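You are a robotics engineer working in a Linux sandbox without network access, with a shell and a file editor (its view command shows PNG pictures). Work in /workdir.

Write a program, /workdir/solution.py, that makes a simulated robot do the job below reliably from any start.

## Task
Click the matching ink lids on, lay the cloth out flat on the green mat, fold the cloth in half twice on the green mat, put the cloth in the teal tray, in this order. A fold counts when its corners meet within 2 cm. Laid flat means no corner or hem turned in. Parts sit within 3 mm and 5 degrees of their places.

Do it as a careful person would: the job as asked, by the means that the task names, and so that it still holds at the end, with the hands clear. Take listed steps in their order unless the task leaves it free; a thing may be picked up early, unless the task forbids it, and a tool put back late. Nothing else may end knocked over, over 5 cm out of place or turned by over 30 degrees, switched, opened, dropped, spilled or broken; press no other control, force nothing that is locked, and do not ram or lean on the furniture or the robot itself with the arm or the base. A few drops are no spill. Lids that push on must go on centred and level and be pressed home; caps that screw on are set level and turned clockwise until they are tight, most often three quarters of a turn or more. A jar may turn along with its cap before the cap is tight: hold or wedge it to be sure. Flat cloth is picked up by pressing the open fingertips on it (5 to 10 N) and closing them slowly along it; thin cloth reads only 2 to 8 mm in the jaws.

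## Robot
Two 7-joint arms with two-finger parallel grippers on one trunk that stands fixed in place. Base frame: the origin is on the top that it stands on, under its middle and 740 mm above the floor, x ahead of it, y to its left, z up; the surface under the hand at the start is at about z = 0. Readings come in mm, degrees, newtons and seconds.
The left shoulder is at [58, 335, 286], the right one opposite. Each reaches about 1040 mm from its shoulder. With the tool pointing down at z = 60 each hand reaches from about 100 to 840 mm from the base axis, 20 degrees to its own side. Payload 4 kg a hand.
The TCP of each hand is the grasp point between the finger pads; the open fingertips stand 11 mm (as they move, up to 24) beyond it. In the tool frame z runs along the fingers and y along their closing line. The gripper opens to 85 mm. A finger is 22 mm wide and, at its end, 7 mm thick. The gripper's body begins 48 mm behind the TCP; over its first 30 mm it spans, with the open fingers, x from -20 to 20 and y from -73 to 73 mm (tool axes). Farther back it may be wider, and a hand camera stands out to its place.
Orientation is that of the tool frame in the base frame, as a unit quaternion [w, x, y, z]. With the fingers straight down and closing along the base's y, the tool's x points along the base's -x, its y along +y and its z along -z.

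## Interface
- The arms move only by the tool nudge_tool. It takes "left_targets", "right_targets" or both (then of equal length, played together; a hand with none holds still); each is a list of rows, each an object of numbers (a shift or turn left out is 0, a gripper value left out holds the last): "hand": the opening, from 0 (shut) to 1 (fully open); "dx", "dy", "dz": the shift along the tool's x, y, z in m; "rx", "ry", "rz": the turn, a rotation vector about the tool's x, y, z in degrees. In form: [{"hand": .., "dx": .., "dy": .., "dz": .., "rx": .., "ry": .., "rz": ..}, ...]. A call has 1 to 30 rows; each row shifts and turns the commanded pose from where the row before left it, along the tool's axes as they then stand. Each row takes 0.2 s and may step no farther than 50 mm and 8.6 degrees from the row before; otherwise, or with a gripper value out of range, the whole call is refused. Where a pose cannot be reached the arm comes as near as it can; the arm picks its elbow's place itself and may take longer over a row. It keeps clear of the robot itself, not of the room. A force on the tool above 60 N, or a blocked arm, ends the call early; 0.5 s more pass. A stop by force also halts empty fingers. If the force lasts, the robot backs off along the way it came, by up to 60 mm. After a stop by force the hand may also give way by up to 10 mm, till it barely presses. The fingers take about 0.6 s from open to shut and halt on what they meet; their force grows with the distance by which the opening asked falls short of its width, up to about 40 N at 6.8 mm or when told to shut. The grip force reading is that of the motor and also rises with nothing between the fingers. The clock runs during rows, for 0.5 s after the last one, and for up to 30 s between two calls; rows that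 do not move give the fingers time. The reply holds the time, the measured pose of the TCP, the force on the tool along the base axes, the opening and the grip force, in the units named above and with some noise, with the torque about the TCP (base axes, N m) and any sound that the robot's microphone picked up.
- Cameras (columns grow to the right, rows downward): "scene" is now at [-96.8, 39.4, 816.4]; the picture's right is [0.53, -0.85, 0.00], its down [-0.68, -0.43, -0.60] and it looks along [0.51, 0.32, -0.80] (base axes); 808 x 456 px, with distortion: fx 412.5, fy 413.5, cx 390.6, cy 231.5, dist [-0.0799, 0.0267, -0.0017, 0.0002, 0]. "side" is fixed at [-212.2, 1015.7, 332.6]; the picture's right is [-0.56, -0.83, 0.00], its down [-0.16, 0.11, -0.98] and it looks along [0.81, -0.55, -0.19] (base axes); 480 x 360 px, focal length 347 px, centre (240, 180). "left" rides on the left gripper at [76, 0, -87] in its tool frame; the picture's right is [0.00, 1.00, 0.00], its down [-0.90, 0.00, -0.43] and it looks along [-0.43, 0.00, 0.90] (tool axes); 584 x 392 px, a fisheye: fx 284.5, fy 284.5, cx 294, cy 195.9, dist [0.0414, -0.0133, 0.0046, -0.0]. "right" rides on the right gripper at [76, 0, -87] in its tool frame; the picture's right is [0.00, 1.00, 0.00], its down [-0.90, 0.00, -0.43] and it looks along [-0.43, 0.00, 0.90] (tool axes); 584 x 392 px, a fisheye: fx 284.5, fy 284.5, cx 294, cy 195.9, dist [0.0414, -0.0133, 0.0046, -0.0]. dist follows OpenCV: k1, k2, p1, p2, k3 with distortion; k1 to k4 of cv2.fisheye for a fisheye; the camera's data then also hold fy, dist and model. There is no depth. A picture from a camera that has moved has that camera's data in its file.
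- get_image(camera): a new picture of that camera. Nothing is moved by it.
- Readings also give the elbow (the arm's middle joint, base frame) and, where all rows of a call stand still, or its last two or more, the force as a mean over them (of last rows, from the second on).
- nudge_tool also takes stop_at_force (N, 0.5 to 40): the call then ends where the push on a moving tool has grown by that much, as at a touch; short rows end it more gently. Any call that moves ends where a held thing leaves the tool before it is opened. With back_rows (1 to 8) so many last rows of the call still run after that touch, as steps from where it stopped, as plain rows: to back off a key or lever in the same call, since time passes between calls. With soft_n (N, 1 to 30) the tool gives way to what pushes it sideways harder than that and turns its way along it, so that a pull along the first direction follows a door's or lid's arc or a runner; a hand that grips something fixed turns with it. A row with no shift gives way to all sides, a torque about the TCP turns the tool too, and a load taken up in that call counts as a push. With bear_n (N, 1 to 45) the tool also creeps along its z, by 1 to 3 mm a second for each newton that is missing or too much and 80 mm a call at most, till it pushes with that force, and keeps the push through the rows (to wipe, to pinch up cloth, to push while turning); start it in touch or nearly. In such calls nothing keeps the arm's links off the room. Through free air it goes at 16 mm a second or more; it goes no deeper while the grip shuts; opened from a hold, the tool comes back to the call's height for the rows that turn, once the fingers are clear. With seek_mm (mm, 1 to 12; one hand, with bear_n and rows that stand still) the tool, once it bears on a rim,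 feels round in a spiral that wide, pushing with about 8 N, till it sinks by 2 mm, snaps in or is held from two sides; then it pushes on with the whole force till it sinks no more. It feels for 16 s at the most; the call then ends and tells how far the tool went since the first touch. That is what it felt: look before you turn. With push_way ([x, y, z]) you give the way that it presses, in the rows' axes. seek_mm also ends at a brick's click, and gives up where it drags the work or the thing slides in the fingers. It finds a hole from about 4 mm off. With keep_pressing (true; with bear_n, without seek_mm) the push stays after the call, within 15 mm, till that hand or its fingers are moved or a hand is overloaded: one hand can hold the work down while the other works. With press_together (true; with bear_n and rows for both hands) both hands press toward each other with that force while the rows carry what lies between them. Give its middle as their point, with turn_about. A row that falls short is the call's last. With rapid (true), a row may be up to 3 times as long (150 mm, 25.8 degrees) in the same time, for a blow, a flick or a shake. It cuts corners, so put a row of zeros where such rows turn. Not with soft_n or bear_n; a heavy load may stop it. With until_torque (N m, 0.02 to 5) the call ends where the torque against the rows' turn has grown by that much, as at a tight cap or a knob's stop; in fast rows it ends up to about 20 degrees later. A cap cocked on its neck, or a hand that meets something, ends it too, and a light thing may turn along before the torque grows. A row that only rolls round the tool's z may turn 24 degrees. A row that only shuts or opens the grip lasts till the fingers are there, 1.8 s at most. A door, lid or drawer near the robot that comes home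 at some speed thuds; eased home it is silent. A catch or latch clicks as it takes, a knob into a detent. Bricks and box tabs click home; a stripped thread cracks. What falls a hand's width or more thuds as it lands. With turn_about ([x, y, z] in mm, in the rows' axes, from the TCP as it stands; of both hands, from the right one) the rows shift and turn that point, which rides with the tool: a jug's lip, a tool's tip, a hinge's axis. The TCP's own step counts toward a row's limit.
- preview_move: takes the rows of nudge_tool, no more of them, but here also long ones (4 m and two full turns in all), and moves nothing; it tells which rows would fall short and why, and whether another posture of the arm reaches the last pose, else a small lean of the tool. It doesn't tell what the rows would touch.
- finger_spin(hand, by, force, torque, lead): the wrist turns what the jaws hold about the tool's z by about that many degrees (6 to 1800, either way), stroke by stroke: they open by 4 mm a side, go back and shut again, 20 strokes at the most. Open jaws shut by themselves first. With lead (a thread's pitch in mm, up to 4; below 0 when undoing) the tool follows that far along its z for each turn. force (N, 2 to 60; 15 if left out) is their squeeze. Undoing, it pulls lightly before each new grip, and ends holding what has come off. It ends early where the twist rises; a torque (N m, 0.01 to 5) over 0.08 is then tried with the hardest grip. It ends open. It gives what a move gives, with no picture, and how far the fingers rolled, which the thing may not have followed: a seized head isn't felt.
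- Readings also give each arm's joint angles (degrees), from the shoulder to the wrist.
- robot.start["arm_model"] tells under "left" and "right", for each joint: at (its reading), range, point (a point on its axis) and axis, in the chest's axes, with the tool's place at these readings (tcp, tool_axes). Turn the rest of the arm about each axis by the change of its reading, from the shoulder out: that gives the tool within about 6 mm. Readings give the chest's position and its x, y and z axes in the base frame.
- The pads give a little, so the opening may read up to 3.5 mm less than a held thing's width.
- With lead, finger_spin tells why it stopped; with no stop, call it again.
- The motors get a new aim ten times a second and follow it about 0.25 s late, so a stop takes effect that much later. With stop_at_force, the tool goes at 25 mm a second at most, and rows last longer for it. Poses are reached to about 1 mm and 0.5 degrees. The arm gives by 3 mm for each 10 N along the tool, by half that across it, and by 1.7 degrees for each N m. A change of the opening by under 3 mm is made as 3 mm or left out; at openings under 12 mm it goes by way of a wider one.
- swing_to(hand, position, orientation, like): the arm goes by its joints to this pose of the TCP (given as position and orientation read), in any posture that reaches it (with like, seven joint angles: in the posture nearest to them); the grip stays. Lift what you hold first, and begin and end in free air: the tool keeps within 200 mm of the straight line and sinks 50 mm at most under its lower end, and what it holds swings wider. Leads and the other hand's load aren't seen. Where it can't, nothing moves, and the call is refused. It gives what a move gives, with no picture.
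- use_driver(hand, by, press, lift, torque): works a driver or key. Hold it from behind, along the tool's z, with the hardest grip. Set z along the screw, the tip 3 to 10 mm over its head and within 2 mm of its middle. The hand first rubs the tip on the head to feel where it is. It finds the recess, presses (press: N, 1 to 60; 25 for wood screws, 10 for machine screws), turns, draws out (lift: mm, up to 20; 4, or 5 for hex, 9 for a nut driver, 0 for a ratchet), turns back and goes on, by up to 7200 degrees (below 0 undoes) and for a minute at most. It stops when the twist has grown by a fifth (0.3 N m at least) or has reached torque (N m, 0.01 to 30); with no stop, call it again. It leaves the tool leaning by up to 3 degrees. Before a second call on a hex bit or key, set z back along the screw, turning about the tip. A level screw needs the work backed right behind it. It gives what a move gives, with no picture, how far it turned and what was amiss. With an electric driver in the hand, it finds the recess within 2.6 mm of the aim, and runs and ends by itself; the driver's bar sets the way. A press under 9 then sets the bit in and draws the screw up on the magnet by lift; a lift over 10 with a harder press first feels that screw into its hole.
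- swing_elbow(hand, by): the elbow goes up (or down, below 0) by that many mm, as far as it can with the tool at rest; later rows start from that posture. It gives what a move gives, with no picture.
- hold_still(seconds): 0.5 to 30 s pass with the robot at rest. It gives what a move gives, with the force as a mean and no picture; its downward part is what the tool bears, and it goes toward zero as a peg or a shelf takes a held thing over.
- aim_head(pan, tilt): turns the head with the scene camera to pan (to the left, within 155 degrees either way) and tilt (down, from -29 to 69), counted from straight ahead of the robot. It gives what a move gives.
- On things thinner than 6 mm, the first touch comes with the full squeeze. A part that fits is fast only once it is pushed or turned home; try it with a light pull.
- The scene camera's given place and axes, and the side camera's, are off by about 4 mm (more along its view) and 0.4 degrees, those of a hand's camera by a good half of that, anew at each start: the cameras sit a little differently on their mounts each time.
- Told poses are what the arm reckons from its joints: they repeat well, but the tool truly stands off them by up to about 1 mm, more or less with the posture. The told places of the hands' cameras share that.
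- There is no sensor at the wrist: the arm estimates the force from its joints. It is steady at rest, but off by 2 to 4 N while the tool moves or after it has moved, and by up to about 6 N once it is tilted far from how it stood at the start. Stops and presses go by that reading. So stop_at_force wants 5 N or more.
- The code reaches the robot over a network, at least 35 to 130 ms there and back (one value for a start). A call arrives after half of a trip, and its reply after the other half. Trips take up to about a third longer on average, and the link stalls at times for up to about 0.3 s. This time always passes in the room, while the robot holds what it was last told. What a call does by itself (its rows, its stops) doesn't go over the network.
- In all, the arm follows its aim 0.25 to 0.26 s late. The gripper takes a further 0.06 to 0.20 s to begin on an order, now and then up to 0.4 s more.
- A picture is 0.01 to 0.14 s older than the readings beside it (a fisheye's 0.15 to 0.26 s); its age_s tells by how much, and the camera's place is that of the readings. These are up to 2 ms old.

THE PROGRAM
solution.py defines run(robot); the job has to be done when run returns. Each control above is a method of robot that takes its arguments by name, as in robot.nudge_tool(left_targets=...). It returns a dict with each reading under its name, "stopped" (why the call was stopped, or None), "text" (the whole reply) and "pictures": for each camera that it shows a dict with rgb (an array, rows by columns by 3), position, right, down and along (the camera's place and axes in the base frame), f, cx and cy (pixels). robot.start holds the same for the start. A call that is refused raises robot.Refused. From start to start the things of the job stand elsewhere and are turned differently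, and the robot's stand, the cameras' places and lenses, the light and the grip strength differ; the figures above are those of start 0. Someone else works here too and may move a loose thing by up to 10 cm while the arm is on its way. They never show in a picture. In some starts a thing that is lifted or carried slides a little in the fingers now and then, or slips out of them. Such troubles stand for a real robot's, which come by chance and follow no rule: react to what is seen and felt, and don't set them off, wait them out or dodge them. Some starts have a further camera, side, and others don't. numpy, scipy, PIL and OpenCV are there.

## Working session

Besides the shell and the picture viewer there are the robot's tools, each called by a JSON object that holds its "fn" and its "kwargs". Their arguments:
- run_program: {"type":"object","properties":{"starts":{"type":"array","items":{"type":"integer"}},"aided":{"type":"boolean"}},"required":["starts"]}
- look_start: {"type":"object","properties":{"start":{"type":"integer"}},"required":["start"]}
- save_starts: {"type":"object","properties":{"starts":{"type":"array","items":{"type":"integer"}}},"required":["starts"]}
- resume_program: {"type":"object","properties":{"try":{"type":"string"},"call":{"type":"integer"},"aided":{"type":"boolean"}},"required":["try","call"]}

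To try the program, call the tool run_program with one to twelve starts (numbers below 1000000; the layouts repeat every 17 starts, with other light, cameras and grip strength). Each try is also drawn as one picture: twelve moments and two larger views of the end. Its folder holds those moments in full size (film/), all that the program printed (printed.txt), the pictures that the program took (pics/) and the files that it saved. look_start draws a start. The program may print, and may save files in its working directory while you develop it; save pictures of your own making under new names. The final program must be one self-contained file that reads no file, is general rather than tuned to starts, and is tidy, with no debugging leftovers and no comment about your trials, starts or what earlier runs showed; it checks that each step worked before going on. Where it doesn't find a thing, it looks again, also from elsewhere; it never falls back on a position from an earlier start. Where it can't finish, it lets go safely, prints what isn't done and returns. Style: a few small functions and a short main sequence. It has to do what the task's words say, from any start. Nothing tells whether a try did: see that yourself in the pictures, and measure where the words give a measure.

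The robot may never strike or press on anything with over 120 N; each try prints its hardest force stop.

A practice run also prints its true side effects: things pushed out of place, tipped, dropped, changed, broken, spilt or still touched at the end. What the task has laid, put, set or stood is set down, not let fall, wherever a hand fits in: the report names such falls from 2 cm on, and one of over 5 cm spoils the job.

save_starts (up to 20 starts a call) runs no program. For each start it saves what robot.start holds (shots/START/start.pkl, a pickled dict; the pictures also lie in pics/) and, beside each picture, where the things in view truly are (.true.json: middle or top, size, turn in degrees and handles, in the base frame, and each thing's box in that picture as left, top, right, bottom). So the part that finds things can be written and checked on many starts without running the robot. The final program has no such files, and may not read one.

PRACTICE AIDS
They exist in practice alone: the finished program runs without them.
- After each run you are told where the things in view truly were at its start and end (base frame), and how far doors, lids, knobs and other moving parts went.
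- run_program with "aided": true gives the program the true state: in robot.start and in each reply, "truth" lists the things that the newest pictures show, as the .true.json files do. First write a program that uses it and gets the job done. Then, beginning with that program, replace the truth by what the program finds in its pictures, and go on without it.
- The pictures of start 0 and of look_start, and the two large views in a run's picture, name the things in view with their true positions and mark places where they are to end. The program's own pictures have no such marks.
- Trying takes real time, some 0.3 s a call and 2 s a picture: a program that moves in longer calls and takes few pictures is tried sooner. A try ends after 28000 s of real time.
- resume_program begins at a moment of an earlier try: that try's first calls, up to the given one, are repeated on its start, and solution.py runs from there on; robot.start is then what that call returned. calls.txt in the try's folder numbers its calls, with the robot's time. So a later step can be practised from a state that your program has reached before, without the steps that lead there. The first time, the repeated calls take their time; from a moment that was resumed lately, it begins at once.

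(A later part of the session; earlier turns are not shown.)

```bash
cd /workdir; r=$(ls runs | tail -1 | cut -c1-3); bash dev/s.sh $r; python3 dev/shear.py $r
```

```text
== runs/126_start17

  LIDS(89) P[-1,0] g2.4/2.9 P[0,1] g2.4/7.2 lost P[0,-1] g6.4/2.4 s s 
  FLAT(275) g4.0/4.5 V3/4/0 STRIP(309 [7, 7]) jut-296.7@179.7 g2.9 STRIP(333 [7, 5]) jut17.2@91.9 g2.4 g2.4 PACKET(366 17) bey[0.0, 6.9] V4/8/216 REJECTED(366) g4.0 TR rope320 g3.5/6.1 ![210] hem207 P[-1,0] g7.7/2.9 P[0,1] g8.8/4.0 lost P[-1,0] g4.0/2.4 P[0,1] g6.4/2.4 s s 
  FLAT(675) g2.9/2.9 V10/7/0 STRIP(711 [2, 7]) jut-297.7@180.3 g2.9 STRIP(733 [3, 2]) jut15.6@94.5 g2.4 g2.9 FAILED time cap
== runs/126_start18

  LIDS(88) P[-1,0] g10.8/6.4 P[1,0] g6.4/6.0 lost P[0,1] g4.0/6.4 s 
  FLAT(261) g5.2/3.2 V11/6/0 STRIP(297 [3, 7]) jut-309.4@180.5 g2.8 STRIP(320 [4, 6]) jut21.9@91.2 g2.8 g2.8 PACKET(353 22) bey[0.0, 10.1] V9/16/0 GOOD(353) g5.6 TR rope360 g2.8/3.2 hem243 P[-1,0] g12.0/3.6 P[0,1] g7.6/5.6 s s s s 
  FLAT(611) g4.0/4.8 V10/8/0 STRIP(647 [17, 1]) jut-307.7@179.8 g2.4 STRIP(669 [17, 2]) jut16.9@92.8 g2.8 g2.8 PACKET(702 68) bey[0.0, 0.0] V20/28/578 REJECTED(702) g5.6 TR rope175 g5.2 FAILED time cap
== runs/126_start19
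T:the hand was stopped near the blue lid or pad 
  LIDS(89) P[-1,0] g8.8/7.2 P[0,1] g6.7/2.9 s s s s 
  FLAT(297) g3.2/2.9 V4/3/0 STRIP(331 [4, 6]) jut-306.3@179.1 g2.4 STRIP(354 [4, 15]) jut19.2@90.7 g2.4 g2.4 PACKET(388 31) bey[0.0, 1.0] V4/4/0 GOOD(388) g3.2 TR rope351 g4.5/2.9 hem249 P[-1,0] g3.5/5.1 P[0,1] g7.2/1.9 s s s s b s P[0,-1] g3.2/6.1 s s s s FAILED time cap
== runs/126_start21

  LIDS(85) P[-1,0] g4.4/3.2 P[0,1] g2.4/4.4 s s 
  FLAT(252) g3.6/2.8 V3/4/0 STRIP(283 [4, 6]) jut-304.7@180.2 g2.8 STRIP(305 [3, 9]) jut18.1@91.5 g2.4 g2.4 PACKET(337 24) bey[0.0, 14.4] V9/14/0 GOOD(337) g6.8 TR rope276 g4.0 TR rope286 g2.4 TR rope291 g6.0 TR rope286 g2.4 TR rope306 g11.2/4.8 hem9.5 g2.4 TR rope334 g7.2/8.0 hem232 P[-1,0] g7.6/2.8 P[0,-1] g3.6/3.2 s s s s FAILED time cap
== runs/126_start25

  LIDS(77) P[-1,0] g7.2/6.0 lost P[-1,0] g8.8/2.5 P[0,1] g8.8/6.0 s s s s b s P[0,-1] g6.5/4.5 s s s s 
  FLAT(407) g3.5/4.0 V3/4/0 STRIP(445 [6, 6]) jut-301.2@179.2 g3.2 STRIP(465 [5, 5]) jut18.2@92.0 g2.5 g2.8 PACKET(498 16) bey[0.0, 7.4] V6/8/0 GOOD(498) g5.2 rope186 g3.5 TR rope286 g3.2 TR rope286 g2.0 TR rope318 g11.2/13.2 hem249 g4.5 TR rope344 g8.0/5.2 hem219 P[-1,0] FAILED time cap
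== runs/126_start26

  LIDS(85) P[-1,0] g12.3/5.6 P[0,-1] ![106] P[0,1] g10.1/6.4 s s s s b b s P[0,-1] g4.8/5.3 lost s s s s b b s g2.5 TR rope382 g2.8/3.1 lost hem270 P[-1,0] g3.6/3.9 P[0,-1] g2.8/9.2 s s s s s 
  FLAT(703) g3.6/3.6 V2/5/0 STRIP(738 [7, 6]) jut-305.1@180.0 g2.8 FAILED time cap
== runs/126_start27
T:the green lid or pad is no longer where it was 
  LIDS(116) P[-1,0] g9.8/9.4 P[0,1] g2.3/6.2 s s s s b s s 
  FLAT(385) g3.9/3.1 V11/7/0 STRIP(418 [7, 8]) jut-302.2@179.4 g2.7 STRIP(441 [6, 17]) jut17.8@91.2 g2.3 g2.3 PACKET(473 38) bey[0.0, 3.6] V7/6/0 GOOD(473) g4.3 TR rope384 g3.1/2.3 hem250 P[-1,0] g7.4/6.2 P[0,1] ![302] g2.7/2.0 P[-1,0] g4.3/6.6 P[0,-1] g3.1/4.7 s s FAILED time cap
== runs/126_start29
T:the blue lid did not click 
  LIDS(181) P[0,-1] g8.7/2.5 P[0,1] g6.7/7.3 s s s s s 
  FLAT(393) g3.1/3.6 V12/8/0 STRIP(429 [51, 11]) jut-297.5@179.3 g3.1 STRIP(450 [37, 5]) jut18.8@96.1 g2.0 g2.5 PACKET(483 99) bey[0.0, 0.0] V36/28/884 REJECTED(483) g3.6 TR rope373 g2.8/2.5 hem16. g4.5 TR rope318 g7.6/6.7 hem277 P[-1,0] g4.8/7.6 P[0,1] g7.3/6.7 s s FAILED time cap
== runs/126_start30

  LIDS(77) P[-1,0] g8.8/6.1 P[-1,0] g2.9/5.1 P[1,0] g2.9/6.1 P[0,1] g2.4/6.7 lost g1.6 TR rope355 g9.1/3.2 hem13. g4.8 TR rope391 g7.2/8.0 hem238 P[-1,0] g6.7/2.4 P[0,1] g3.5/6.4 s s 
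  FLAT(580) g4.8/4.5 V30/16/63 BAD STRIP(617 [11, 25]) REJECTED(617) g3.5 TR rope349 g2.9/2.9 hem214 P[-1,0] g1.9/2.4 P[1,0] FAILED time cap
== runs/126_start31

  LIDS(82) P[-1,0] g4.4/8.1 P[0,1] g3.3/8.1 ![102] s s 
  FLAT(235) g3.7/2.2 V2/5/0 STRIP(268 [3, 15]) jut-306.7@179.5 g7.0 STRIP(291 [9, 34]) jut21.1@92.8 g3.0 g3.0 PACKET(324 36) bey[2.0, 1.5] V4/7/0 GOOD(324) g5.2 rope201 g7.8 TR rope290 g2.2 TR rope297 g4.4 TR rope265 g3.3 TR rope278 g4.1 TR rope350 g11.8/2.2 hem221 P[-1,0] g7.8/4.1 P[0,1] g3.7/6.3 P[-1,0] g4.8/8.1 P[0,-1] ![341] g0.0/0.0 g8.5 TR FAILED time cap
== runs/126_start32

  LIDS(85) P[-1,0] g2.6/4.3 P[0,1] g4.3/2.6 s s s 
  FLAT(252) g4.3/6.3 V11/8/0 STRIP(285 [6, 10]) jut-297.2@180.0 g2.6 STRIP(308 [2, 11]) jut19.7@92.0 g2.3 g2.3 PACKET(340 7) bey[0.0, 0.0] V6/7/0 GOOD(340) g3.6 TR rope332 g4.0 TR rope325 g5.9/8.2 hem279 P[-1,0] g4.0/2.3 P[0,-1] g6.3/0.0 P[0,1] g4.3/2.3 s s s s b b s P[0,-1] g6.3/0.0 s s s s b b s FAILED time cap
== runs/126_start33
T:the blue lid did not click T:the blue lid did not click T:the blue lid did not click T:the blue lid did not click T:the blue lid did not click T:the blue lid did not click T:the blue lid did not click T:the blue lid did not click FAILED the blue lid did not click 616.4
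126_start17 (5,-4,z5/5) (4,0,z9/3) L279 | (-2,-1,z10/3) (-4,-2,z1/-1) L279 | PK[[1,-2,8],[0,7,8],[-5,13,6],[0,0,3]]
126_start18 (6,-3,z4/4) (3,2,z4/3) L276 | (-3,-3,z4/3) (-4,0,z-5/-9) L274 | PK[[2,-2,4],[-8,12,12],[-10,15,13],[0,0,3]]
126_start19 (5,-1,z12/9) (3,-1,z4/3) L276 | (-4,1,z4/3) (-1,-0,z5/-10) L276 | PK[[-1,-3,5],[26,13,6],[4,-2,10],[0,0,3]]
126_start21 (5,0,z7/6) (3,0,z6/4) L277 | (-2,-1,z6/4) (-5,-1,z3/-5) L278 | PK[[0,-3,5],[-12,10,7],[-15,16,8],[0,0,3]]
126_start25 (6,0,z5/3) (5,0,z13/10) L274 | (-5,-1,z12/10) (-3,0,z-2/-6) L274 | PK[[1,-4,12],[-4,8,14],[-6,10,14],[0,0,10]]
126_start26 (5,3,z5/3) (-0,2,z10/3) L276
126_start27 (6,-2,z8/3) (7,-1,z4/3) L277 | (-6,1,z4/3) (2,1,z5/-12) L275 | PK[[-1,-4,4],[32,12,6],[-7,12,7],[0,0,3]]
126_start29 (-12,50,z4/3) (11,2,z5/3) L316 | (-5,-1,z5/3) (3,-37,z-1/0) L315 | PK[[50,-28,7],[0,0,3],[42,-87,3],[41,-91,6]]
126_start30 
126_start31 (2,-15,z6/4) (-2,-1,z7/6) L276 | (9,1,z8/7) (-7,33,z-11/-9) L273 | PK[[-1,7,6],[34,1,15],[3,3,6],[0,0,4]]
126_start32 (8,-3,z9/4) (6,0,z4/3) L278 | (-2,-1,z4/3) (-6,1,z8/-1) L278 | PK[[1,-2,4],[6,0,6],[3,2,9],[0,0,3]]
126_start33 
```

```bash
cd /workdir; python3 dev/stage.py 126 300 'GRIP .* depth' 'STAGE PACKET' 17,18,19,21,27,31 200 1
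```

```text
(no output)
```

View /tmp/a.png

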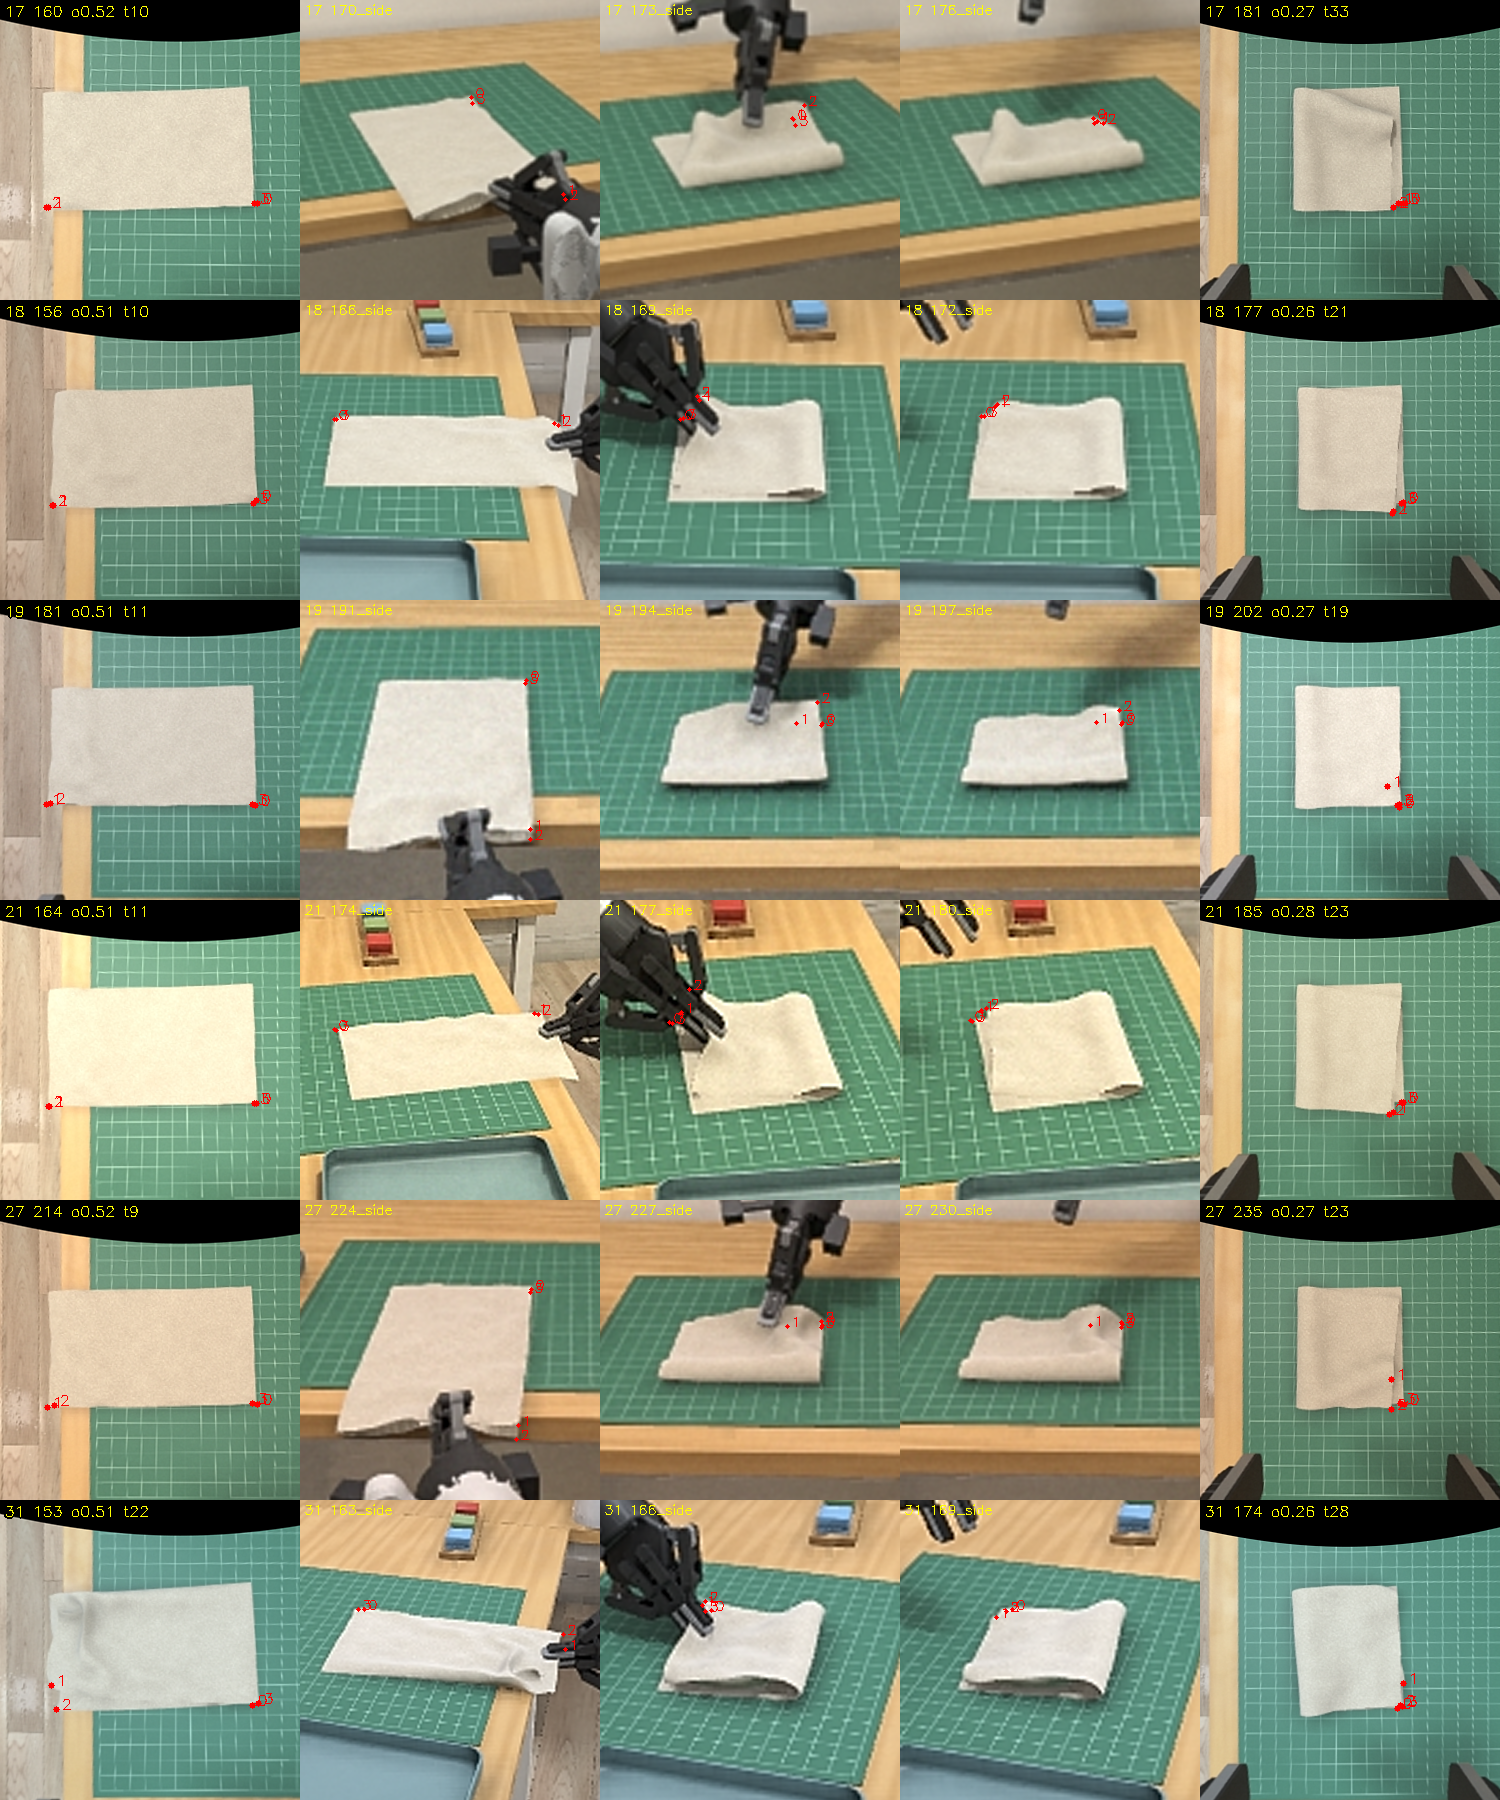

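```bash
cd /workdir; for s in 17 18 19 21 25 27 31 32; do echo $s; grep -m4 "PEEK taken\|PEEK over\|PEEK left\|STAGE PACKET" runs/126_start$s/log.txt | cut -c1-100; done
```

```text
17
PEEK taken [[-62, -38, 10], [-67, 238, 1], [-67, 243, -2], [-63, -36, 3]] pairs [7.0, 5.0] all 281 o
PEEK over [[-62, -38, 9], [-58, -28, 15], [-67, -18, 32], [-63, -36, 3]] pairs [6.0, 22.0] all 35 op
PEEK left [[-62, -38, 8], [-63, -29, 8], [-68, -23, 7], [-63, -36, 3]] pairs [5.0, 8.0] all 17 open 
STAGE PACKET [[-62, -38, 8], [-63, -29, 8], [-68, -23, 6], [-63, -36, 3]] pairs [5.0, 8.0] all 17 op
18
PEEK taken [[-54, -35, 4], [-62, 240, 0], [-62, 244, -3], [-58, -33, 3]] pairs [4.0, 5.0] all 279 op
PEEK over [[-54, -35, 4], [-62, -16, 22], [-64, -18, 25], [-58, -33, 3]] pairs [4.0, 4.0] all 28 ope
PEEK left [[-55, -35, 4], [-64, -21, 11], [-66, -20, 12], [-58, -33, 3]] pairs [4.0, 3.0] all 21 ope
STAGE PACKET [[-56, -35, 4], [-66, -21, 12], [-68, -18, 13], [-58, -33, 3]] pairs [3.0, 3.0] all 22 
19
PEEK taken [[-65, -34, 5], [-64, 242, 10], [-64, 246, 3], [-64, -31, 3]] pairs [4.0, 8.0] all 280 op
PEEK over [[-65, -34, 4], [-37, -30, 6], [-59, -33, 30], [-64, -31, 3]] pairs [29.0, 27.0] all 33 op
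PEEK left [[-65, -34, 4], [-37, -30, 6], [-62, -32, 20], [-64, -31, 3]] pairs [3.0, 29.0] all 29 ope
STAGE PACKET [[-65, -34, 5], [-38, -18, 6], [-60, -33, 10], [-64, -31, 3]] pairs [4.0, 27.0] all 31 
21
PEEK taken [[-54, -35, 6], [-58, 239, 3], [-57, 245, 1], [-54, -33, 4]] pairs [3.0, 7.0] all 281 ope
PEEK over [[-54, -36, 5], [-57, -23, 13], [-64, -13, 35], [-54, -33, 3]] pairs [3.0, 25.0] all 39 op
PEEK left [[-54, -36, 5], [-66, -23, 8], [-68, -18, 9], [-54, -33, 3]] pairs [3.0, 5.0] all 23 open 
STAGE PACKET [[-54, -36, 5], [-66, -23, 7], [-69, -17, 8], [-54, -33, 3]] pairs [3.0, 6.0] all 24 op
25
PEEK taken [[-60, -35, 12], [-64, 238, -4], [-63, 243, -8], [-62, -30, 10]] pairs [5.0, 6.0] all 278
PEEK over [[-61, -34, 12], [-62, -18, 21], [-59, -20, 22], [-62, -31, 9]] pairs [4.0, 3.0] all 19 op
PEEK left [[-61, -34, 12], [-65, -21, 15], [-67, -19, 15], [-62, -30, 9]] pairs [5.0, 3.0] all 16 op
STAGE PACKET [[-61, -34, 12], [-66, -22, 14], [-68, -20, 14], [-62, -30, 10]] pairs [4.0, 3.0] all 1
27
PEEK taken [[-56, -37, 4], [-59, 240, 6], [-57, 243, -6], [-55, -33, 3]] pairs [5.0, 12.0] all 280 o
PEEK over [[-56, -37, 4], [-19, -18, 11], [-57, -20, 17], [-55, -33, 3]] pairs [5.0, 38.0] all 42 op
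PEEK left [[-56, -37, 4], [-22, -21, 10], [-56, -22, 13], [-55, -33, 3]] pairs [5.0, 34.0] all 38 op
STAGE PACKET [[-56, -37, 4], [-23, -21, 6], [-62, -21, 7], [-55, -33, 3]] pairs [37.0, 14.0] all 38 
31
PEEK taken [[-65, -30, 8], [-42, 245, -5], [-74, 240, -1], [-64, -38, 7]] pairs [9.0, 32.0] all 284 
PEEK over [[-65, -31, 8], [-31, -30, 30], [-59, -36, 21], [-64, -38, 6]] pairs [7.0, 30.0] all 41 op
PEEK left [[-65, -31, 7], [-30, -37, 15], [-60, -36, 7], [-64, -38, 5]] pairs [7.0, 31.0] all 36 ope
STAGE PACKET [[-65, -31, 6], [-30, -37, 15], [-61, -35, 6], [-64, -38, 4]] pairs [7.0, 32.0] all 36 
32
PEEK taken [[-59, -37, 4], [-66, 240, 8], [-65, 243, -6], [-60, -35, 3]] pairs [2.0, 14.0] all 280 o
PEEK over [[-59, -37, 4], [-52, -35, 10], [-53, -30, 31], [-60, -35, 3]] pairs [2.0, 21.0] all 29 op
PEEK left [[-59, -37, 4], [-53, -35, 6], [-56, -33, 10], [-60, -35, 3]] pairs [2.0, 5.0] all 8 open 
STAGE PACKET [[-59, -37, 4], [-54, -35, 6], [-57, -33, 9], [-60, -35, 3]] pairs [2.0, 4.0] all 7 ope
```

```bash
cd /workdir; grep -n "TROUBLE" runs/126_start33/log.txt | head -3; awk '/fit blue/{f=1} f' runs/126_start33/log.txt | sed -n 1,48p | cut -c1-330 | sed 's/gf=[0-9.]* //; s/stops so far: [0-9]*//' 
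```

```text
102:TROUBLE the blue lid did not click
146:TROUBLE the blue lid did not click
188:TROUBLE the blue lid did not click
   fit blue [284.6, 418.2, 6.4] [0.9, 1.0, 1.0]
[50] t=63.4 l n=2 p=[265.5, 422.2, 69.1, 6.4, -1.6, -0.0] F=[-1.0, -1.2, -0.2] w=51.1 
[51] picture left [[552.0, 176.0, 1.0], [464.0, 150.0, 3.0], [380.0, 269.0, 22.0], [561.0, 263.0, 3.0]] 0.2 52.0
   fit blue [284.7, 418.5, 6.9] [0.91, 1.0, 1.0]
[52] t=64.4 l n=1 p=[284.7, 418.4, 48.7, 7.0, -2.2, -0.1] F=[-2.2, -0.9, -0.5] w=51.1 
[53] t=65.9 l n=5 p=[285.1, 418.6, 24.6, 6.9, -2.1, -0.1] F=[-1.5, -1.0, -0.3] w=51.1 
[54] t=67.6 l n=1 p=[285.0, 418.5, 24.7, 6.9, -2.1, -0.1] F=[-1.5, -0.9, -0.1] w=38.9 
   hollow 0.5245685
[55] t=69.7 l n=8 p=[348.5, 305.8, 69.8, 47.4, -1.8, 0.2] F=[0.5, -1.7, -2.1] w=38.9 
[56] t=70.5 l n=1 p=[348.3, 305.3, 69.7, 47.9, -1.8, 0.1] F=[0.6, -1.5, -2.0] w=38.9 
[57] picture left [[552.0, 176.0, 1.0], [464.0, 150.0, 3.0], [380.0, 269.0, 22.0], [561.0, 263.0, 3.0]] 0.2 52.0
   fit blue [331.1, 291.1, 90.0] [1.0, 0.41, 1.0]
[58] t=72.7 l n=7 p=[330.2, 291.9, 54.3, 89.7, -1.8, 0.2] F=[-1.3, -0.9, -0.8] w=38.9 
[59] t=75.0 l n=8 p=[331.3, 291.6, 41.4, 89.7, -1.8, -0.0] F=[-1.1, -1.5, -0.5] w=38.9 ["stopped in row 8 (left hand): the force on the tool changed by as much as was asked; the commanded pose now lies on the row's line, as far along as the tool got"]
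   resync left [0.2, 0.0, 2.0, -0.3, 0.2, -0.0]
[60] t=77.2 l n=8 p=[331.5, 291.3, 36.5, 89.5, -1.4, -0.9] F=[-1.8, -3.3, 17.6] w=39.2 
[61] t=77.9 l n=1 p=[331.5, 291.5, 37.0, 89.8, -1.9, -0.5] F=[-1.7, -1.7, 7.9] w=39.2 
[62] t=88.7 l n=8 p=[327.9, 284.4, 32.1, 90.1, -2.3, -1.6] F=[-1.4, -2.6, 1.5] w=39.2 ['the left tool went since the first touch: [-3.7, -7.0, -4.9]', 'stopped in row 8 (left hand): it sank and bears again, or is held from two sides; the commanded pose is now the measured one']
[63] t=89.4 l n=1 p=[328.0, 284.2, 32.1, 90.1, -2.3, -1.8] F=[-1.2, -3.0, 1.6] w=39.2 
[64] t=91.6 l n=8 p=[328.7, 283.3, 29.5, 90.1, -2.0, -2.5] F=[-3.4, -5.0, 17.7] w=39.2 
[65] t=92.3 l n=1 p=[328.5, 283.7, 29.9, 90.0, -2.3, -1.8] F=[-2.0, -3.9, 7.0] w=39.2 
[66] t=93.7 l n=4 p=[330.4, 250.5, 68.3, 90.2, -2.2, -0.2] F=[-1.3, -1.9, -1.8] w=39.2 
[67] t=94.4 l n=1 p=[330.4, 250.6, 68.6, 90.2, -2.3, -0.2] F=[-1.3, -1.8, -1.7] w=39.2 
[68] picture left [[552.0, 176.0, 1.0], [464.0, 150.0, 3.0], [380.0, 269.0, 22.0], [561.0, 263.0, 3.0]] 0.2 52.0
   fit blue [360.7, 328.0, 48.2] [0.96, 1.0, 1.0]
[69] t=96.5 l n=7 p=[360.7, 328.8, 53.6, 48.7, -2.3, -0.1] F=[-0.8, -1.9, -1.4] w=39.2 
[70] t=98.0 l n=8 p=[360.5, 328.7, 49.7, 48.2, -2.3, -0.1] F=[-1.8, -3.4, 1.4] w=39.2 ["stopped in row 4 (left hand): the force on the tool changed by as much as was asked; the commanded pose now lies on the row's line, as far along as the tool got"]
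   resync left [-0.5, 0.3, 10.3, -0.1, -0.3, -0.1]
[71] t=104.4 l n=8 p=[361.8, 324.5, 42.8, 48.9, -0.3, 0.4] F=[-0.5, -2.1, 0.3] w=39.2 ['the left tool went since the first touch: [1.1, -4.1, -6.5]', 'stopped in row 8 (left hand): it sank and bears again, or is held from two sides; the commanded pose is now the measured one']
[72] t=105.2 l n=1 p=[362.0, 324.6, 42.9, 48.9, -0.3, 0.4] F=[-0.4, -2.0, 0.1] w=39.2 
[73] t=107.3 l n=8 p=[362.2, 324.3, 42.4, 48.8, -0.2, 0.4] F=[-3.2, -2.6, 19.9] w=39.2 
[74] t=108.1 l n=1 p=[362.1, 324.3, 42.6, 48.9, -0.2, 0.4] F=[-1.1, -2.5, 8.0] w=39.2 
[75] t=111.1 l n=12 p=[526.7, 607.8, 65.7, 120.3, -1.9, 0.1] F=[-1.8, -2.2, 0.0] w=39.2 
[76] t=113.7 l n=9 p=[526.5, 607.0, 28.0, 120.1, -1.8, 0.6] F=[-1.1, -2.6, 0.8] w=39.2 ["stopped in row 9 (left hand): the force on the tool changed by as much as was asked; the commanded pose now lies on the row's line, as far along as the tool got"]
   resync left [-0.1, -0.2, 0.6, 0.0, 0.2, 0.6]
TROUBLE the blue lid did not click
[77] t=114.8 l n=1 p=[527.2, 608.3, 28.1, 120.1, -1.8, 0.6] F=[-1.1, -1.8, -0.2] w=54.0 
[78] t=115.8 l n=2 p=[525.7, 607.5, 100.3, 120.1, -1.8, 0.4] F=[-0.5, -1.5, -0.7] w=54.0 
[79] t=119.3 l n=14 p=[448.7, 420.1, 283.5, 19.9, 0.2, -0.0] F=[-1.5, -1.8, -0.7] w=54.0 
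[80] picture scene [[552.0, 176.0, 1.0], [464.0, 150.0, 3.0], [380.0, 269.0, 22.0], [561.0, 263.0, 3.0]] 0.2 52.0
   ink ([[478.0, 442.0], [435.0, 394.0], [382.0, 339.0]], {'blue': [540.0, 621.0]})
[81] t=121.8 l n=7 p=[540.5, 622.3, 114.6, 30.6, 0.2, -0.2] F=[-2.0, -1.7, -1.5] w=54.0 
[82] t=122.8 l n=2 p=[504.0, 599.9, 69.9, 30.6, 0.3, -0.1] F=[-1.3, -2.2, -1.4] w=54.0 
[83] picture left [[552.0, 176.0, 1.0], [464.0, 150.0, 3.0], [380.0, 269.0, 22.0], [561.0, 263.0, 3.0]] 0.2 52.0
   fit blue [522.5, 613.3, 29.8] [0.99, 0.96, 1.0]
[84] t=123.8 l n=1 p=[486.2, 592.7, 69.5, 29.8, 0.4, -0.1] F=[-0.2, -2.7, 1.0] w=54.0 
[85] picture left [[552.0, 176.0, 1.0], [464.0, 150.0, 3.0], [380.0, 269.0, 22.0], [561.0, 263.0, 3.0]] 0.2 52.0
   fit blue [522.6, 612.2, 29.4] [0.95, 0.95, 1.0]
```

```bash
cd /workdir; cat dev/lidpics.py | head -30; awk '/fit blue/{f=1} f' runs/126_start29/log.txt | sed -n 1,34p | cut -c1-300 | sed 's/gf=[0-9.]* //; s/stops so far: [0-9]*//'
```

```text
import pickle,cv2,numpy as np,sys,glob
d=sys.argv[1]; lo,hi=int(sys.argv[2]),int(sys.argv[3]); ims=[]
for f in sorted(glob.glob(f'runs/{d}/look*_left.pkl')):
    n=int(f.split('look')[1][:3])
    if lo<=n<=hi:
        pic,truth,rd=pickle.load(open(f,'rb'))
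        im=cv2.resize(pic['rgb'][60:392,128:460,::-1],(300,300),interpolation=cv2.INTER_AREA).copy()
        cv2.putText(im,str(n),(4,14),0,0.5,(0,255,255),1); ims.append(im)
        print(n,np.round(rd['left_position']).tolist(),[(k[:3],t['centre'],t['yaw'],t['tilt']) for k,t in truth.items() if 'lid' in k or 'block' in k])
ims=ims[:18]
while len(ims)%6: ims.append(ims[0]*0)
cv2.imwrite('/tmp/a.png',np.vstack([np.hstack(ims[i:i+6]) for i in range(0,len(ims),6)]))
   fit blue [322.3, 392.3, 64.1] [0.91, 1.0, 1.0]
[48] t=62.8 l n=7 p=[304.6, 354.5, 67.3, 64.1, 0.1, 0.4] F=[-0.8, -0.9, -0.7] w=51.2 
[49] picture left [[584.0, 116.0, 1.0], [505.0, 39.0, 1.0], [447.0, 204.0, 1.0], [661.0, 251.0, 7.0]] 0.4 54.0
   fit blue [320.8, 391.9, 64.0] [0.93, 1.0, 1.0]
[50] t=64.7 l n=2 p=[320.9, 392.5, 46.3, 64.1, 0.1, 0.2] F=[0.2, -2.7, -1.3] w=51.2 
[51] t=66.3 l n=5 p=[320.0, 391.9, 22.4, 64.1, 0.1, 0.4] F=[-0.5, -2.1, -0.2] w=51.2 
[52] t=67.9 l n=1 p=[320.0, 391.9, 22.5, 64.1, 0.1, 0.4] F=[-0.1, -2.3, -0.3] w=39.2 
   hollow 0.97202295
[53] t=70.6 l n=6 p=[325.7, 277.4, 66.8, 39.9, 0.0, 0.1] F=[-0.3, -2.3, -1.7] w=39.2 
[54] t=71.4 l n=1 p=[325.7, 277.4, 66.7, 39.9, 0.0, 0.1] F=[-0.4, -2.2, -1.8] w=39.2 
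[55] picture left [[584.0, 116.0, 1.0], [505.0, 39.0, 1.0], [447.0, 204.0, 1.0], [661.0, 251.0, 7.0]] 0.4 54.0
   fit blue [315.5, 265.6, 71.5] [1.0, 0.42, 1.0]
[56] t=73.3 l n=5 p=[315.0, 266.9, 51.4, 71.4, 0.2, 0.0] F=[0.6, -2.7, -0.6] w=39.2 
[57] t=74.8 l n=8 p=[315.2, 266.4, 47.3, 71.4, 0.2, 0.0] F=[0.4, -3.3, -0.1] w=39.2 ["stopped in row 5 (left hand): the force on the tool changed by as much as was asked; the commanded pose now lies on the row's line, as far along as the tool got"]
   resync left [-0.3, 0.8, 8.3, -0.0, 0.2, 0.0]
[58] t=81.3 l n=8 p=[312.4, 262.7, 33.5, 71.6, 2.7, -2.8] F=[0.3, -1.5, 2.1] w=39.5 ['the left tool went since the first touch: [-3.2, -3.8, -13.7]', 'stopped in row 8 (left hand): it sank and bears again, or is held from two sides; the commanded pose is now the measured one']
[59] t=82.1 l n=1 p=[312.3, 262.7, 33.6, 71.6, 2.7, -2.8] F=[0.1, -1.6, 1.6] w=39.5 
[60] t=84.2 l n=8 p=[312.2, 262.8, 33.0, 71.6, 2.9, -3.5] F=[-4.6, -2.1, 18.4] w=39.5 
[61] t=85.0 l n=1 p=[313.7, 262.6, 33.2, 71.6, 3.0, -2.6] F=[-4.9, -1.7, 6.7] w=39.5 
[62] t=86.5 l n=4 p=[303.5, 225.2, 67.9, 71.6, -0.3, -0.1] F=[0.6, -1.9, -3.7] w=39.5 
[63] t=87.3 l n=1 p=[303.6, 225.5, 68.0, 71.6, -0.3, -0.2] F=[0.6, -1.8, -3.8] w=39.5 
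[64] picture left [[584.0, 116.0, 1.0], [505.0, 39.0, 1.0], [447.0, 204.0, 1.0], [661.0, 251.0, 7.0]] 0.4 54.0
   fit blue [346.9, 292.3, 39.8] [0.93, 1.0, 1.0]
[65] t=89.6 l n=7 p=[348.6, 291.8, 52.4, 40.0, -0.1, -0.3] F=[1.3, -3.5, -1.0] w=39.5 
[66] t=91.8 l n=8 p=[348.7, 291.9, 40.7, 40.0, -0.2, -0.3] F=[-0.1, -3.0, 0.3] w=39.5 ["stopped in row 8 (left hand): the force on the tool changed by as much as was asked; the commanded pose now lies on the row's line, as far along as the tool got"]
   resync left [1.8, -0.4, 1.7, 0.2, -0.2, -0.3]
[67] t=94.0 l n=8 p=[349.1, 292.0, 38.2, 40.1, -0.1, -0.1] F=[-0.6, -2.1, 19.5] w=38.9 
[68] t=94.8 l n=1 p=[349.2, 292.0, 38.6, 40.0, -0.1, -0.2] F=[1.1, -1.7, 7.4] w=38.9 
[69] t=111.5 l n=8 p=[345.3, 297.8, 38.6, 39.6, -0.3, -0.4] F=[-1.0, -6.7, 6.3] w=38.9 ['the left tool went since the first touch: [-3.8, 5.7, 0.1]']
[70] t=112.3 l n=1 p=[345.7, 298.1, 38.4, 39.4, -0.6, -0.5] F=[-1.5, -6.3, 4.1] w=38.9 
[71] t=114.5 l n=8 p=[345.8, 298.2, 38.0, 39.5, -0.4, -0.5] F=[-3.0, -6.6, 19.5] w=38.9 
[72] t=115.2 l n=1 p=[345.9, 298.0, 38.4, 39.5, -0.5, -0.4] F=[-2.0, -7.6, 7.7] w=38.9 
[73] t=119.2 l n=13 p=[526.5, 539.5, 68.9, 113.8, 0.4, -0.2] F=[-0.3, -3.1, -2.4] w=38.9 
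[74] t=121.5 l n=9 p=[527.3, 539.6, 25.8, 113.8, 0.4, -0.2] F=[2.1, -0.7, -1.0] w=38.9 
```

```bash
cd /workdir; grep -h "   fit" runs/12[136]_*/log.txt runs/118_*/log.txt | sed 's/.*\] \[//; s/\]//' | awk -F', ' '{printf "%.1f\n",$2}' | sort | uniq -c; sed -n 102,190p runs/126_start33/log.txt | grep -v "picture\|resync\|ink" | cut -c1-250 | sed 's/gf=[0-9.]* //; s/stops so far: [0-9]*//; s/the commanded pose.*//' | sed -n 8,36p; python3 dev/lidpics.py 126_start33 55 135 | cut -c1-250
```

```text
     12 0.4
     12 0.8
      9 0.9
    498 1.0
[84] t=123.8 l n=1 p=[486.2, 592.7, 69.5, 29.8, 0.4, -0.1] F=[-0.2, -2.7, 1.0] w=54.0 
   fit blue [522.6, 612.2, 29.4] [0.95, 0.95, 1.0]
[86] t=125.0 l n=2 p=[523.3, 613.3, 49.2, 29.3, 0.1, -0.0] F=[-2.0, -1.4, -0.4] w=54.0 
[87] t=126.5 l n=5 p=[523.0, 612.8, 24.7, 29.3, 0.2, -0.1] F=[-0.5, -1.3, -2.7] w=54.0 
[88] t=128.2 l n=1 p=[523.0, 612.6, 24.9, 29.3, 0.2, -0.1] F=[-0.4, -1.1, -2.7] w=39.2 
   hollow 0.5457115
[89] t=131.6 l n=14 p=[354.3, 309.3, 68.9, 47.0, 0.1, -0.0] F=[-2.0, 0.8, 0.0] w=39.2 
[90] t=132.4 l n=1 p=[354.3, 309.3, 68.9, 47.0, 0.2, -0.2] F=[-2.2, 0.8, 0.1] w=39.2 
   fit blue [336.5, 293.7, 90.0] [1.0, 0.42, 1.0]
[92] t=134.6 l n=7 p=[336.6, 294.3, 53.9, 90.0, -0.2, 0.0] F=[-0.1, -1.5, 0.1] w=39.2 
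[93] t=137.1 l n=8 p=[337.0, 295.0, 40.1, 90.1, 0.1, -0.6] F=[-1.5, -0.5, 0.5] w=39.2 ["stopped in row 8 (left hand): the force on the tool changed by as much as was asked; 
[94] t=139.2 l n=8 p=[337.4, 293.9, 35.9, 90.2, 0.6, -1.2] F=[-3.5, -1.7, 17.6] w=39.2 
[95] t=140.0 l n=1 p=[337.4, 293.8, 36.3, 90.0, 0.2, -0.7] F=[-1.1, -2.5, 6.5] w=39.2 
[96] t=152.1 l n=8 p=[333.9, 285.8, 30.4, 90.5, 1.0, -2.3] F=[-0.9, -2.3, 1.4] w=39.2 ['the left tool went since the first touch: [-3.8, -7.9, -5.9]', 'stopped in row 8 (left hand): it sank and bears again, or is held from two sides; the comm
[97] t=152.8 l n=1 p=[334.1, 285.6, 30.4, 90.3, 1.0, -2.3] F=[-0.7, -2.9, 1.4] w=39.2 
[98] t=155.0 l n=8 p=[334.8, 284.7, 26.8, 90.3, 1.1, -3.1] F=[-2.4, -5.7, 15.8] w=39.2 
[99] t=155.8 l n=1 p=[334.5, 285.5, 27.1, 90.1, 0.9, -2.7] F=[0.3, -4.7, 4.7] w=39.2 
[100] t=157.1 l n=4 p=[336.4, 251.8, 67.8, 90.3, 0.2, 0.6] F=[-1.5, -2.4, 0.4] w=39.2 
[101] t=157.9 l n=1 p=[336.6, 251.9, 68.2, 90.3, 0.1, 0.6] F=[-1.7, -2.3, 0.2] w=39.2 
   fit blue [367.7, 332.5, 47.1] [0.96, 1.0, 1.0]
[103] t=160.1 l n=7 p=[368.2, 333.2, 52.7, 47.4, -0.3, 0.5] F=[-0.7, -1.6, -0.4] w=39.2 
[104] t=161.6 l n=8 p=[367.9, 332.2, 48.5, 47.5, -0.3, 0.4] F=[-1.1, -2.3, 1.1] w=39.2 ["stopped in row 5 (left hand): the force on the tool changed by as much as was asked; 
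[105] t=165.6 l n=8 p=[369.9, 330.4, 40.6, 47.7, -1.6, 1.1] F=[-2.1, -4.2, 0.5] w=39.2 ['the left tool went since the first touch: [2.0, -1.6, -7.4]', 'stopped in row 8 (left hand): it sank and bears again, or is held from two sides; the comm
[106] t=166.4 l n=1 p=[369.9, 330.4, 40.6, 47.8, -1.6, 1.1] F=[-2.1, -4.2, 0.6] w=39.2 
[107] t=168.5 l n=8 p=[370.3, 330.4, 39.3, 47.8, -1.7, 0.7] F=[-3.2, -1.9, 19.8] w=38.9 
[108] t=169.3 l n=1 p=[370.3, 330.3, 39.5, 47.9, -1.5, 0.9] F=[-1.8, -2.1, 6.7] w=38.9 
[109] t=172.6 l n=13 p=[527.7, 606.2, 65.9, 119.6, 0.1, 0.1] F=[-0.5, -0.9, 1.2] w=38.9 
[110] t=174.8 l n=8 p=[527.1, 606.8, 27.2, 120.2, 0.1, 0.1] F=[-1.9, -2.8, -1.0] w=38.9 
TROUBLE the blue lid did not click
57 [348.0, 305.0, 70.0] [('ink', [404.0, 376.0, 14.0], -131.0, 1), ('red', [446.0, 424.0, 27.0], 47.0, 1), ('gre', [404.0, 376.0, 26.0], -131.0, 1), ('blu', [350.0, 307.0, 53.0], 48.0, 0), ('fig', [244.0, 25.0, -233.0], -136.0, 0)]
68 [330.0, 251.0, 69.0] [('ink', [407.0, 376.0, 14.0], -131.0, 1), ('red', [449.0, 424.0, 27.0], 48.0, 1), ('gre', [407.0, 376.0, 26.0], -131.0, 1), ('blu', [331.0, 252.0, 54.0], 90.0, 11), ('fig', [244.0, 25.0, -233.0], -136.0, 0)]
83 [504.0, 600.0, 70.0] [('ink', [410.0, 378.0, 14.0], -132.0, 1), ('red', [453.0, 425.0, 27.0], 47.0, 1), ('gre', [410.0, 378.0, 26.0], -132.0, 1), ('blu', [526.0, 612.0, 10.0], 120.0, 0), ('fig', [244.0, 25.0, -233.0], -136.0, 0)]
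85 [486.0, 593.0, 70.0] [('ink', [410.0, 378.0, 14.0], -132.0, 1), ('red', [453.0, 425.0, 27.0], 47.0, 1), ('gre', [410.0, 378.0, 26.0], -132.0, 1), ('blu', [526.0, 612.0, 10.0], 120.0, 0), ('fig', [244.0, 25.0, -233.0], -136.0, 0)]
91 [354.0, 309.0, 69.0] [('ink', [410.0, 378.0, 14.0], -132.0, 1), ('red', [453.0, 425.0, 27.0], 47.0, 1), ('gre', [410.0, 378.0, 26.0], -132.0, 1), ('blu', [356.0, 311.0, 54.0], 138.0, 0), ('fig', [244.0, 25.0, -233.0], -136.0, 0)]
102 [337.0, 252.0, 68.0] [('ink', [414.0, 380.0, 14.0], -132.0, 1), ('red', [457.0, 427.0, 27.0], 47.0, 1), ('gre', [414.0, 380.0, 26.0], -132.0, 1), ('blu', [337.0, 254.0, 55.0], 180.0, 11), ('fig', [244.0, 25.0, -233.0], -136.0, 0)]
117 [504.0, 598.0, 70.0] [('ink', [414.0, 380.0, 14.0], -132.0, 1), ('red', [457.0, 427.0, 27.0], 47.0, 1), ('gre', [414.0, 380.0, 26.0], -132.0, 1), ('blu', [525.0, 610.0, 10.0], -150.0, 0), ('fig', [244.0, 25.0, -233.0], -136.0, 0)]
119 [485.0, 591.0, 70.0] [('ink', [414.0, 380.0, 14.0], -132.0, 1), ('red', [457.0, 427.0, 27.0], 47.0, 1), ('gre', [414.0, 380.0, 26.0], -132.0, 1), ('blu', [525.0, 610.0, 10.0], -150.0, 0), ('fig', [244.0, 25.0, -233.0], -136.0, 0)]
125 [359.0, 310.0, 70.0] [('ink', [414.0, 380.0, 14.0], -132.0, 1), ('red', [457.0, 427.0, 27.0], 47.0, 1), ('gre', [414.0, 380.0, 26.0], -132.0, 1), ('blu', [360.0, 311.0, 55.0], -133.0, 0), ('fig', [244.0, 25.0, -233.0], -136.0, 0)]
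```

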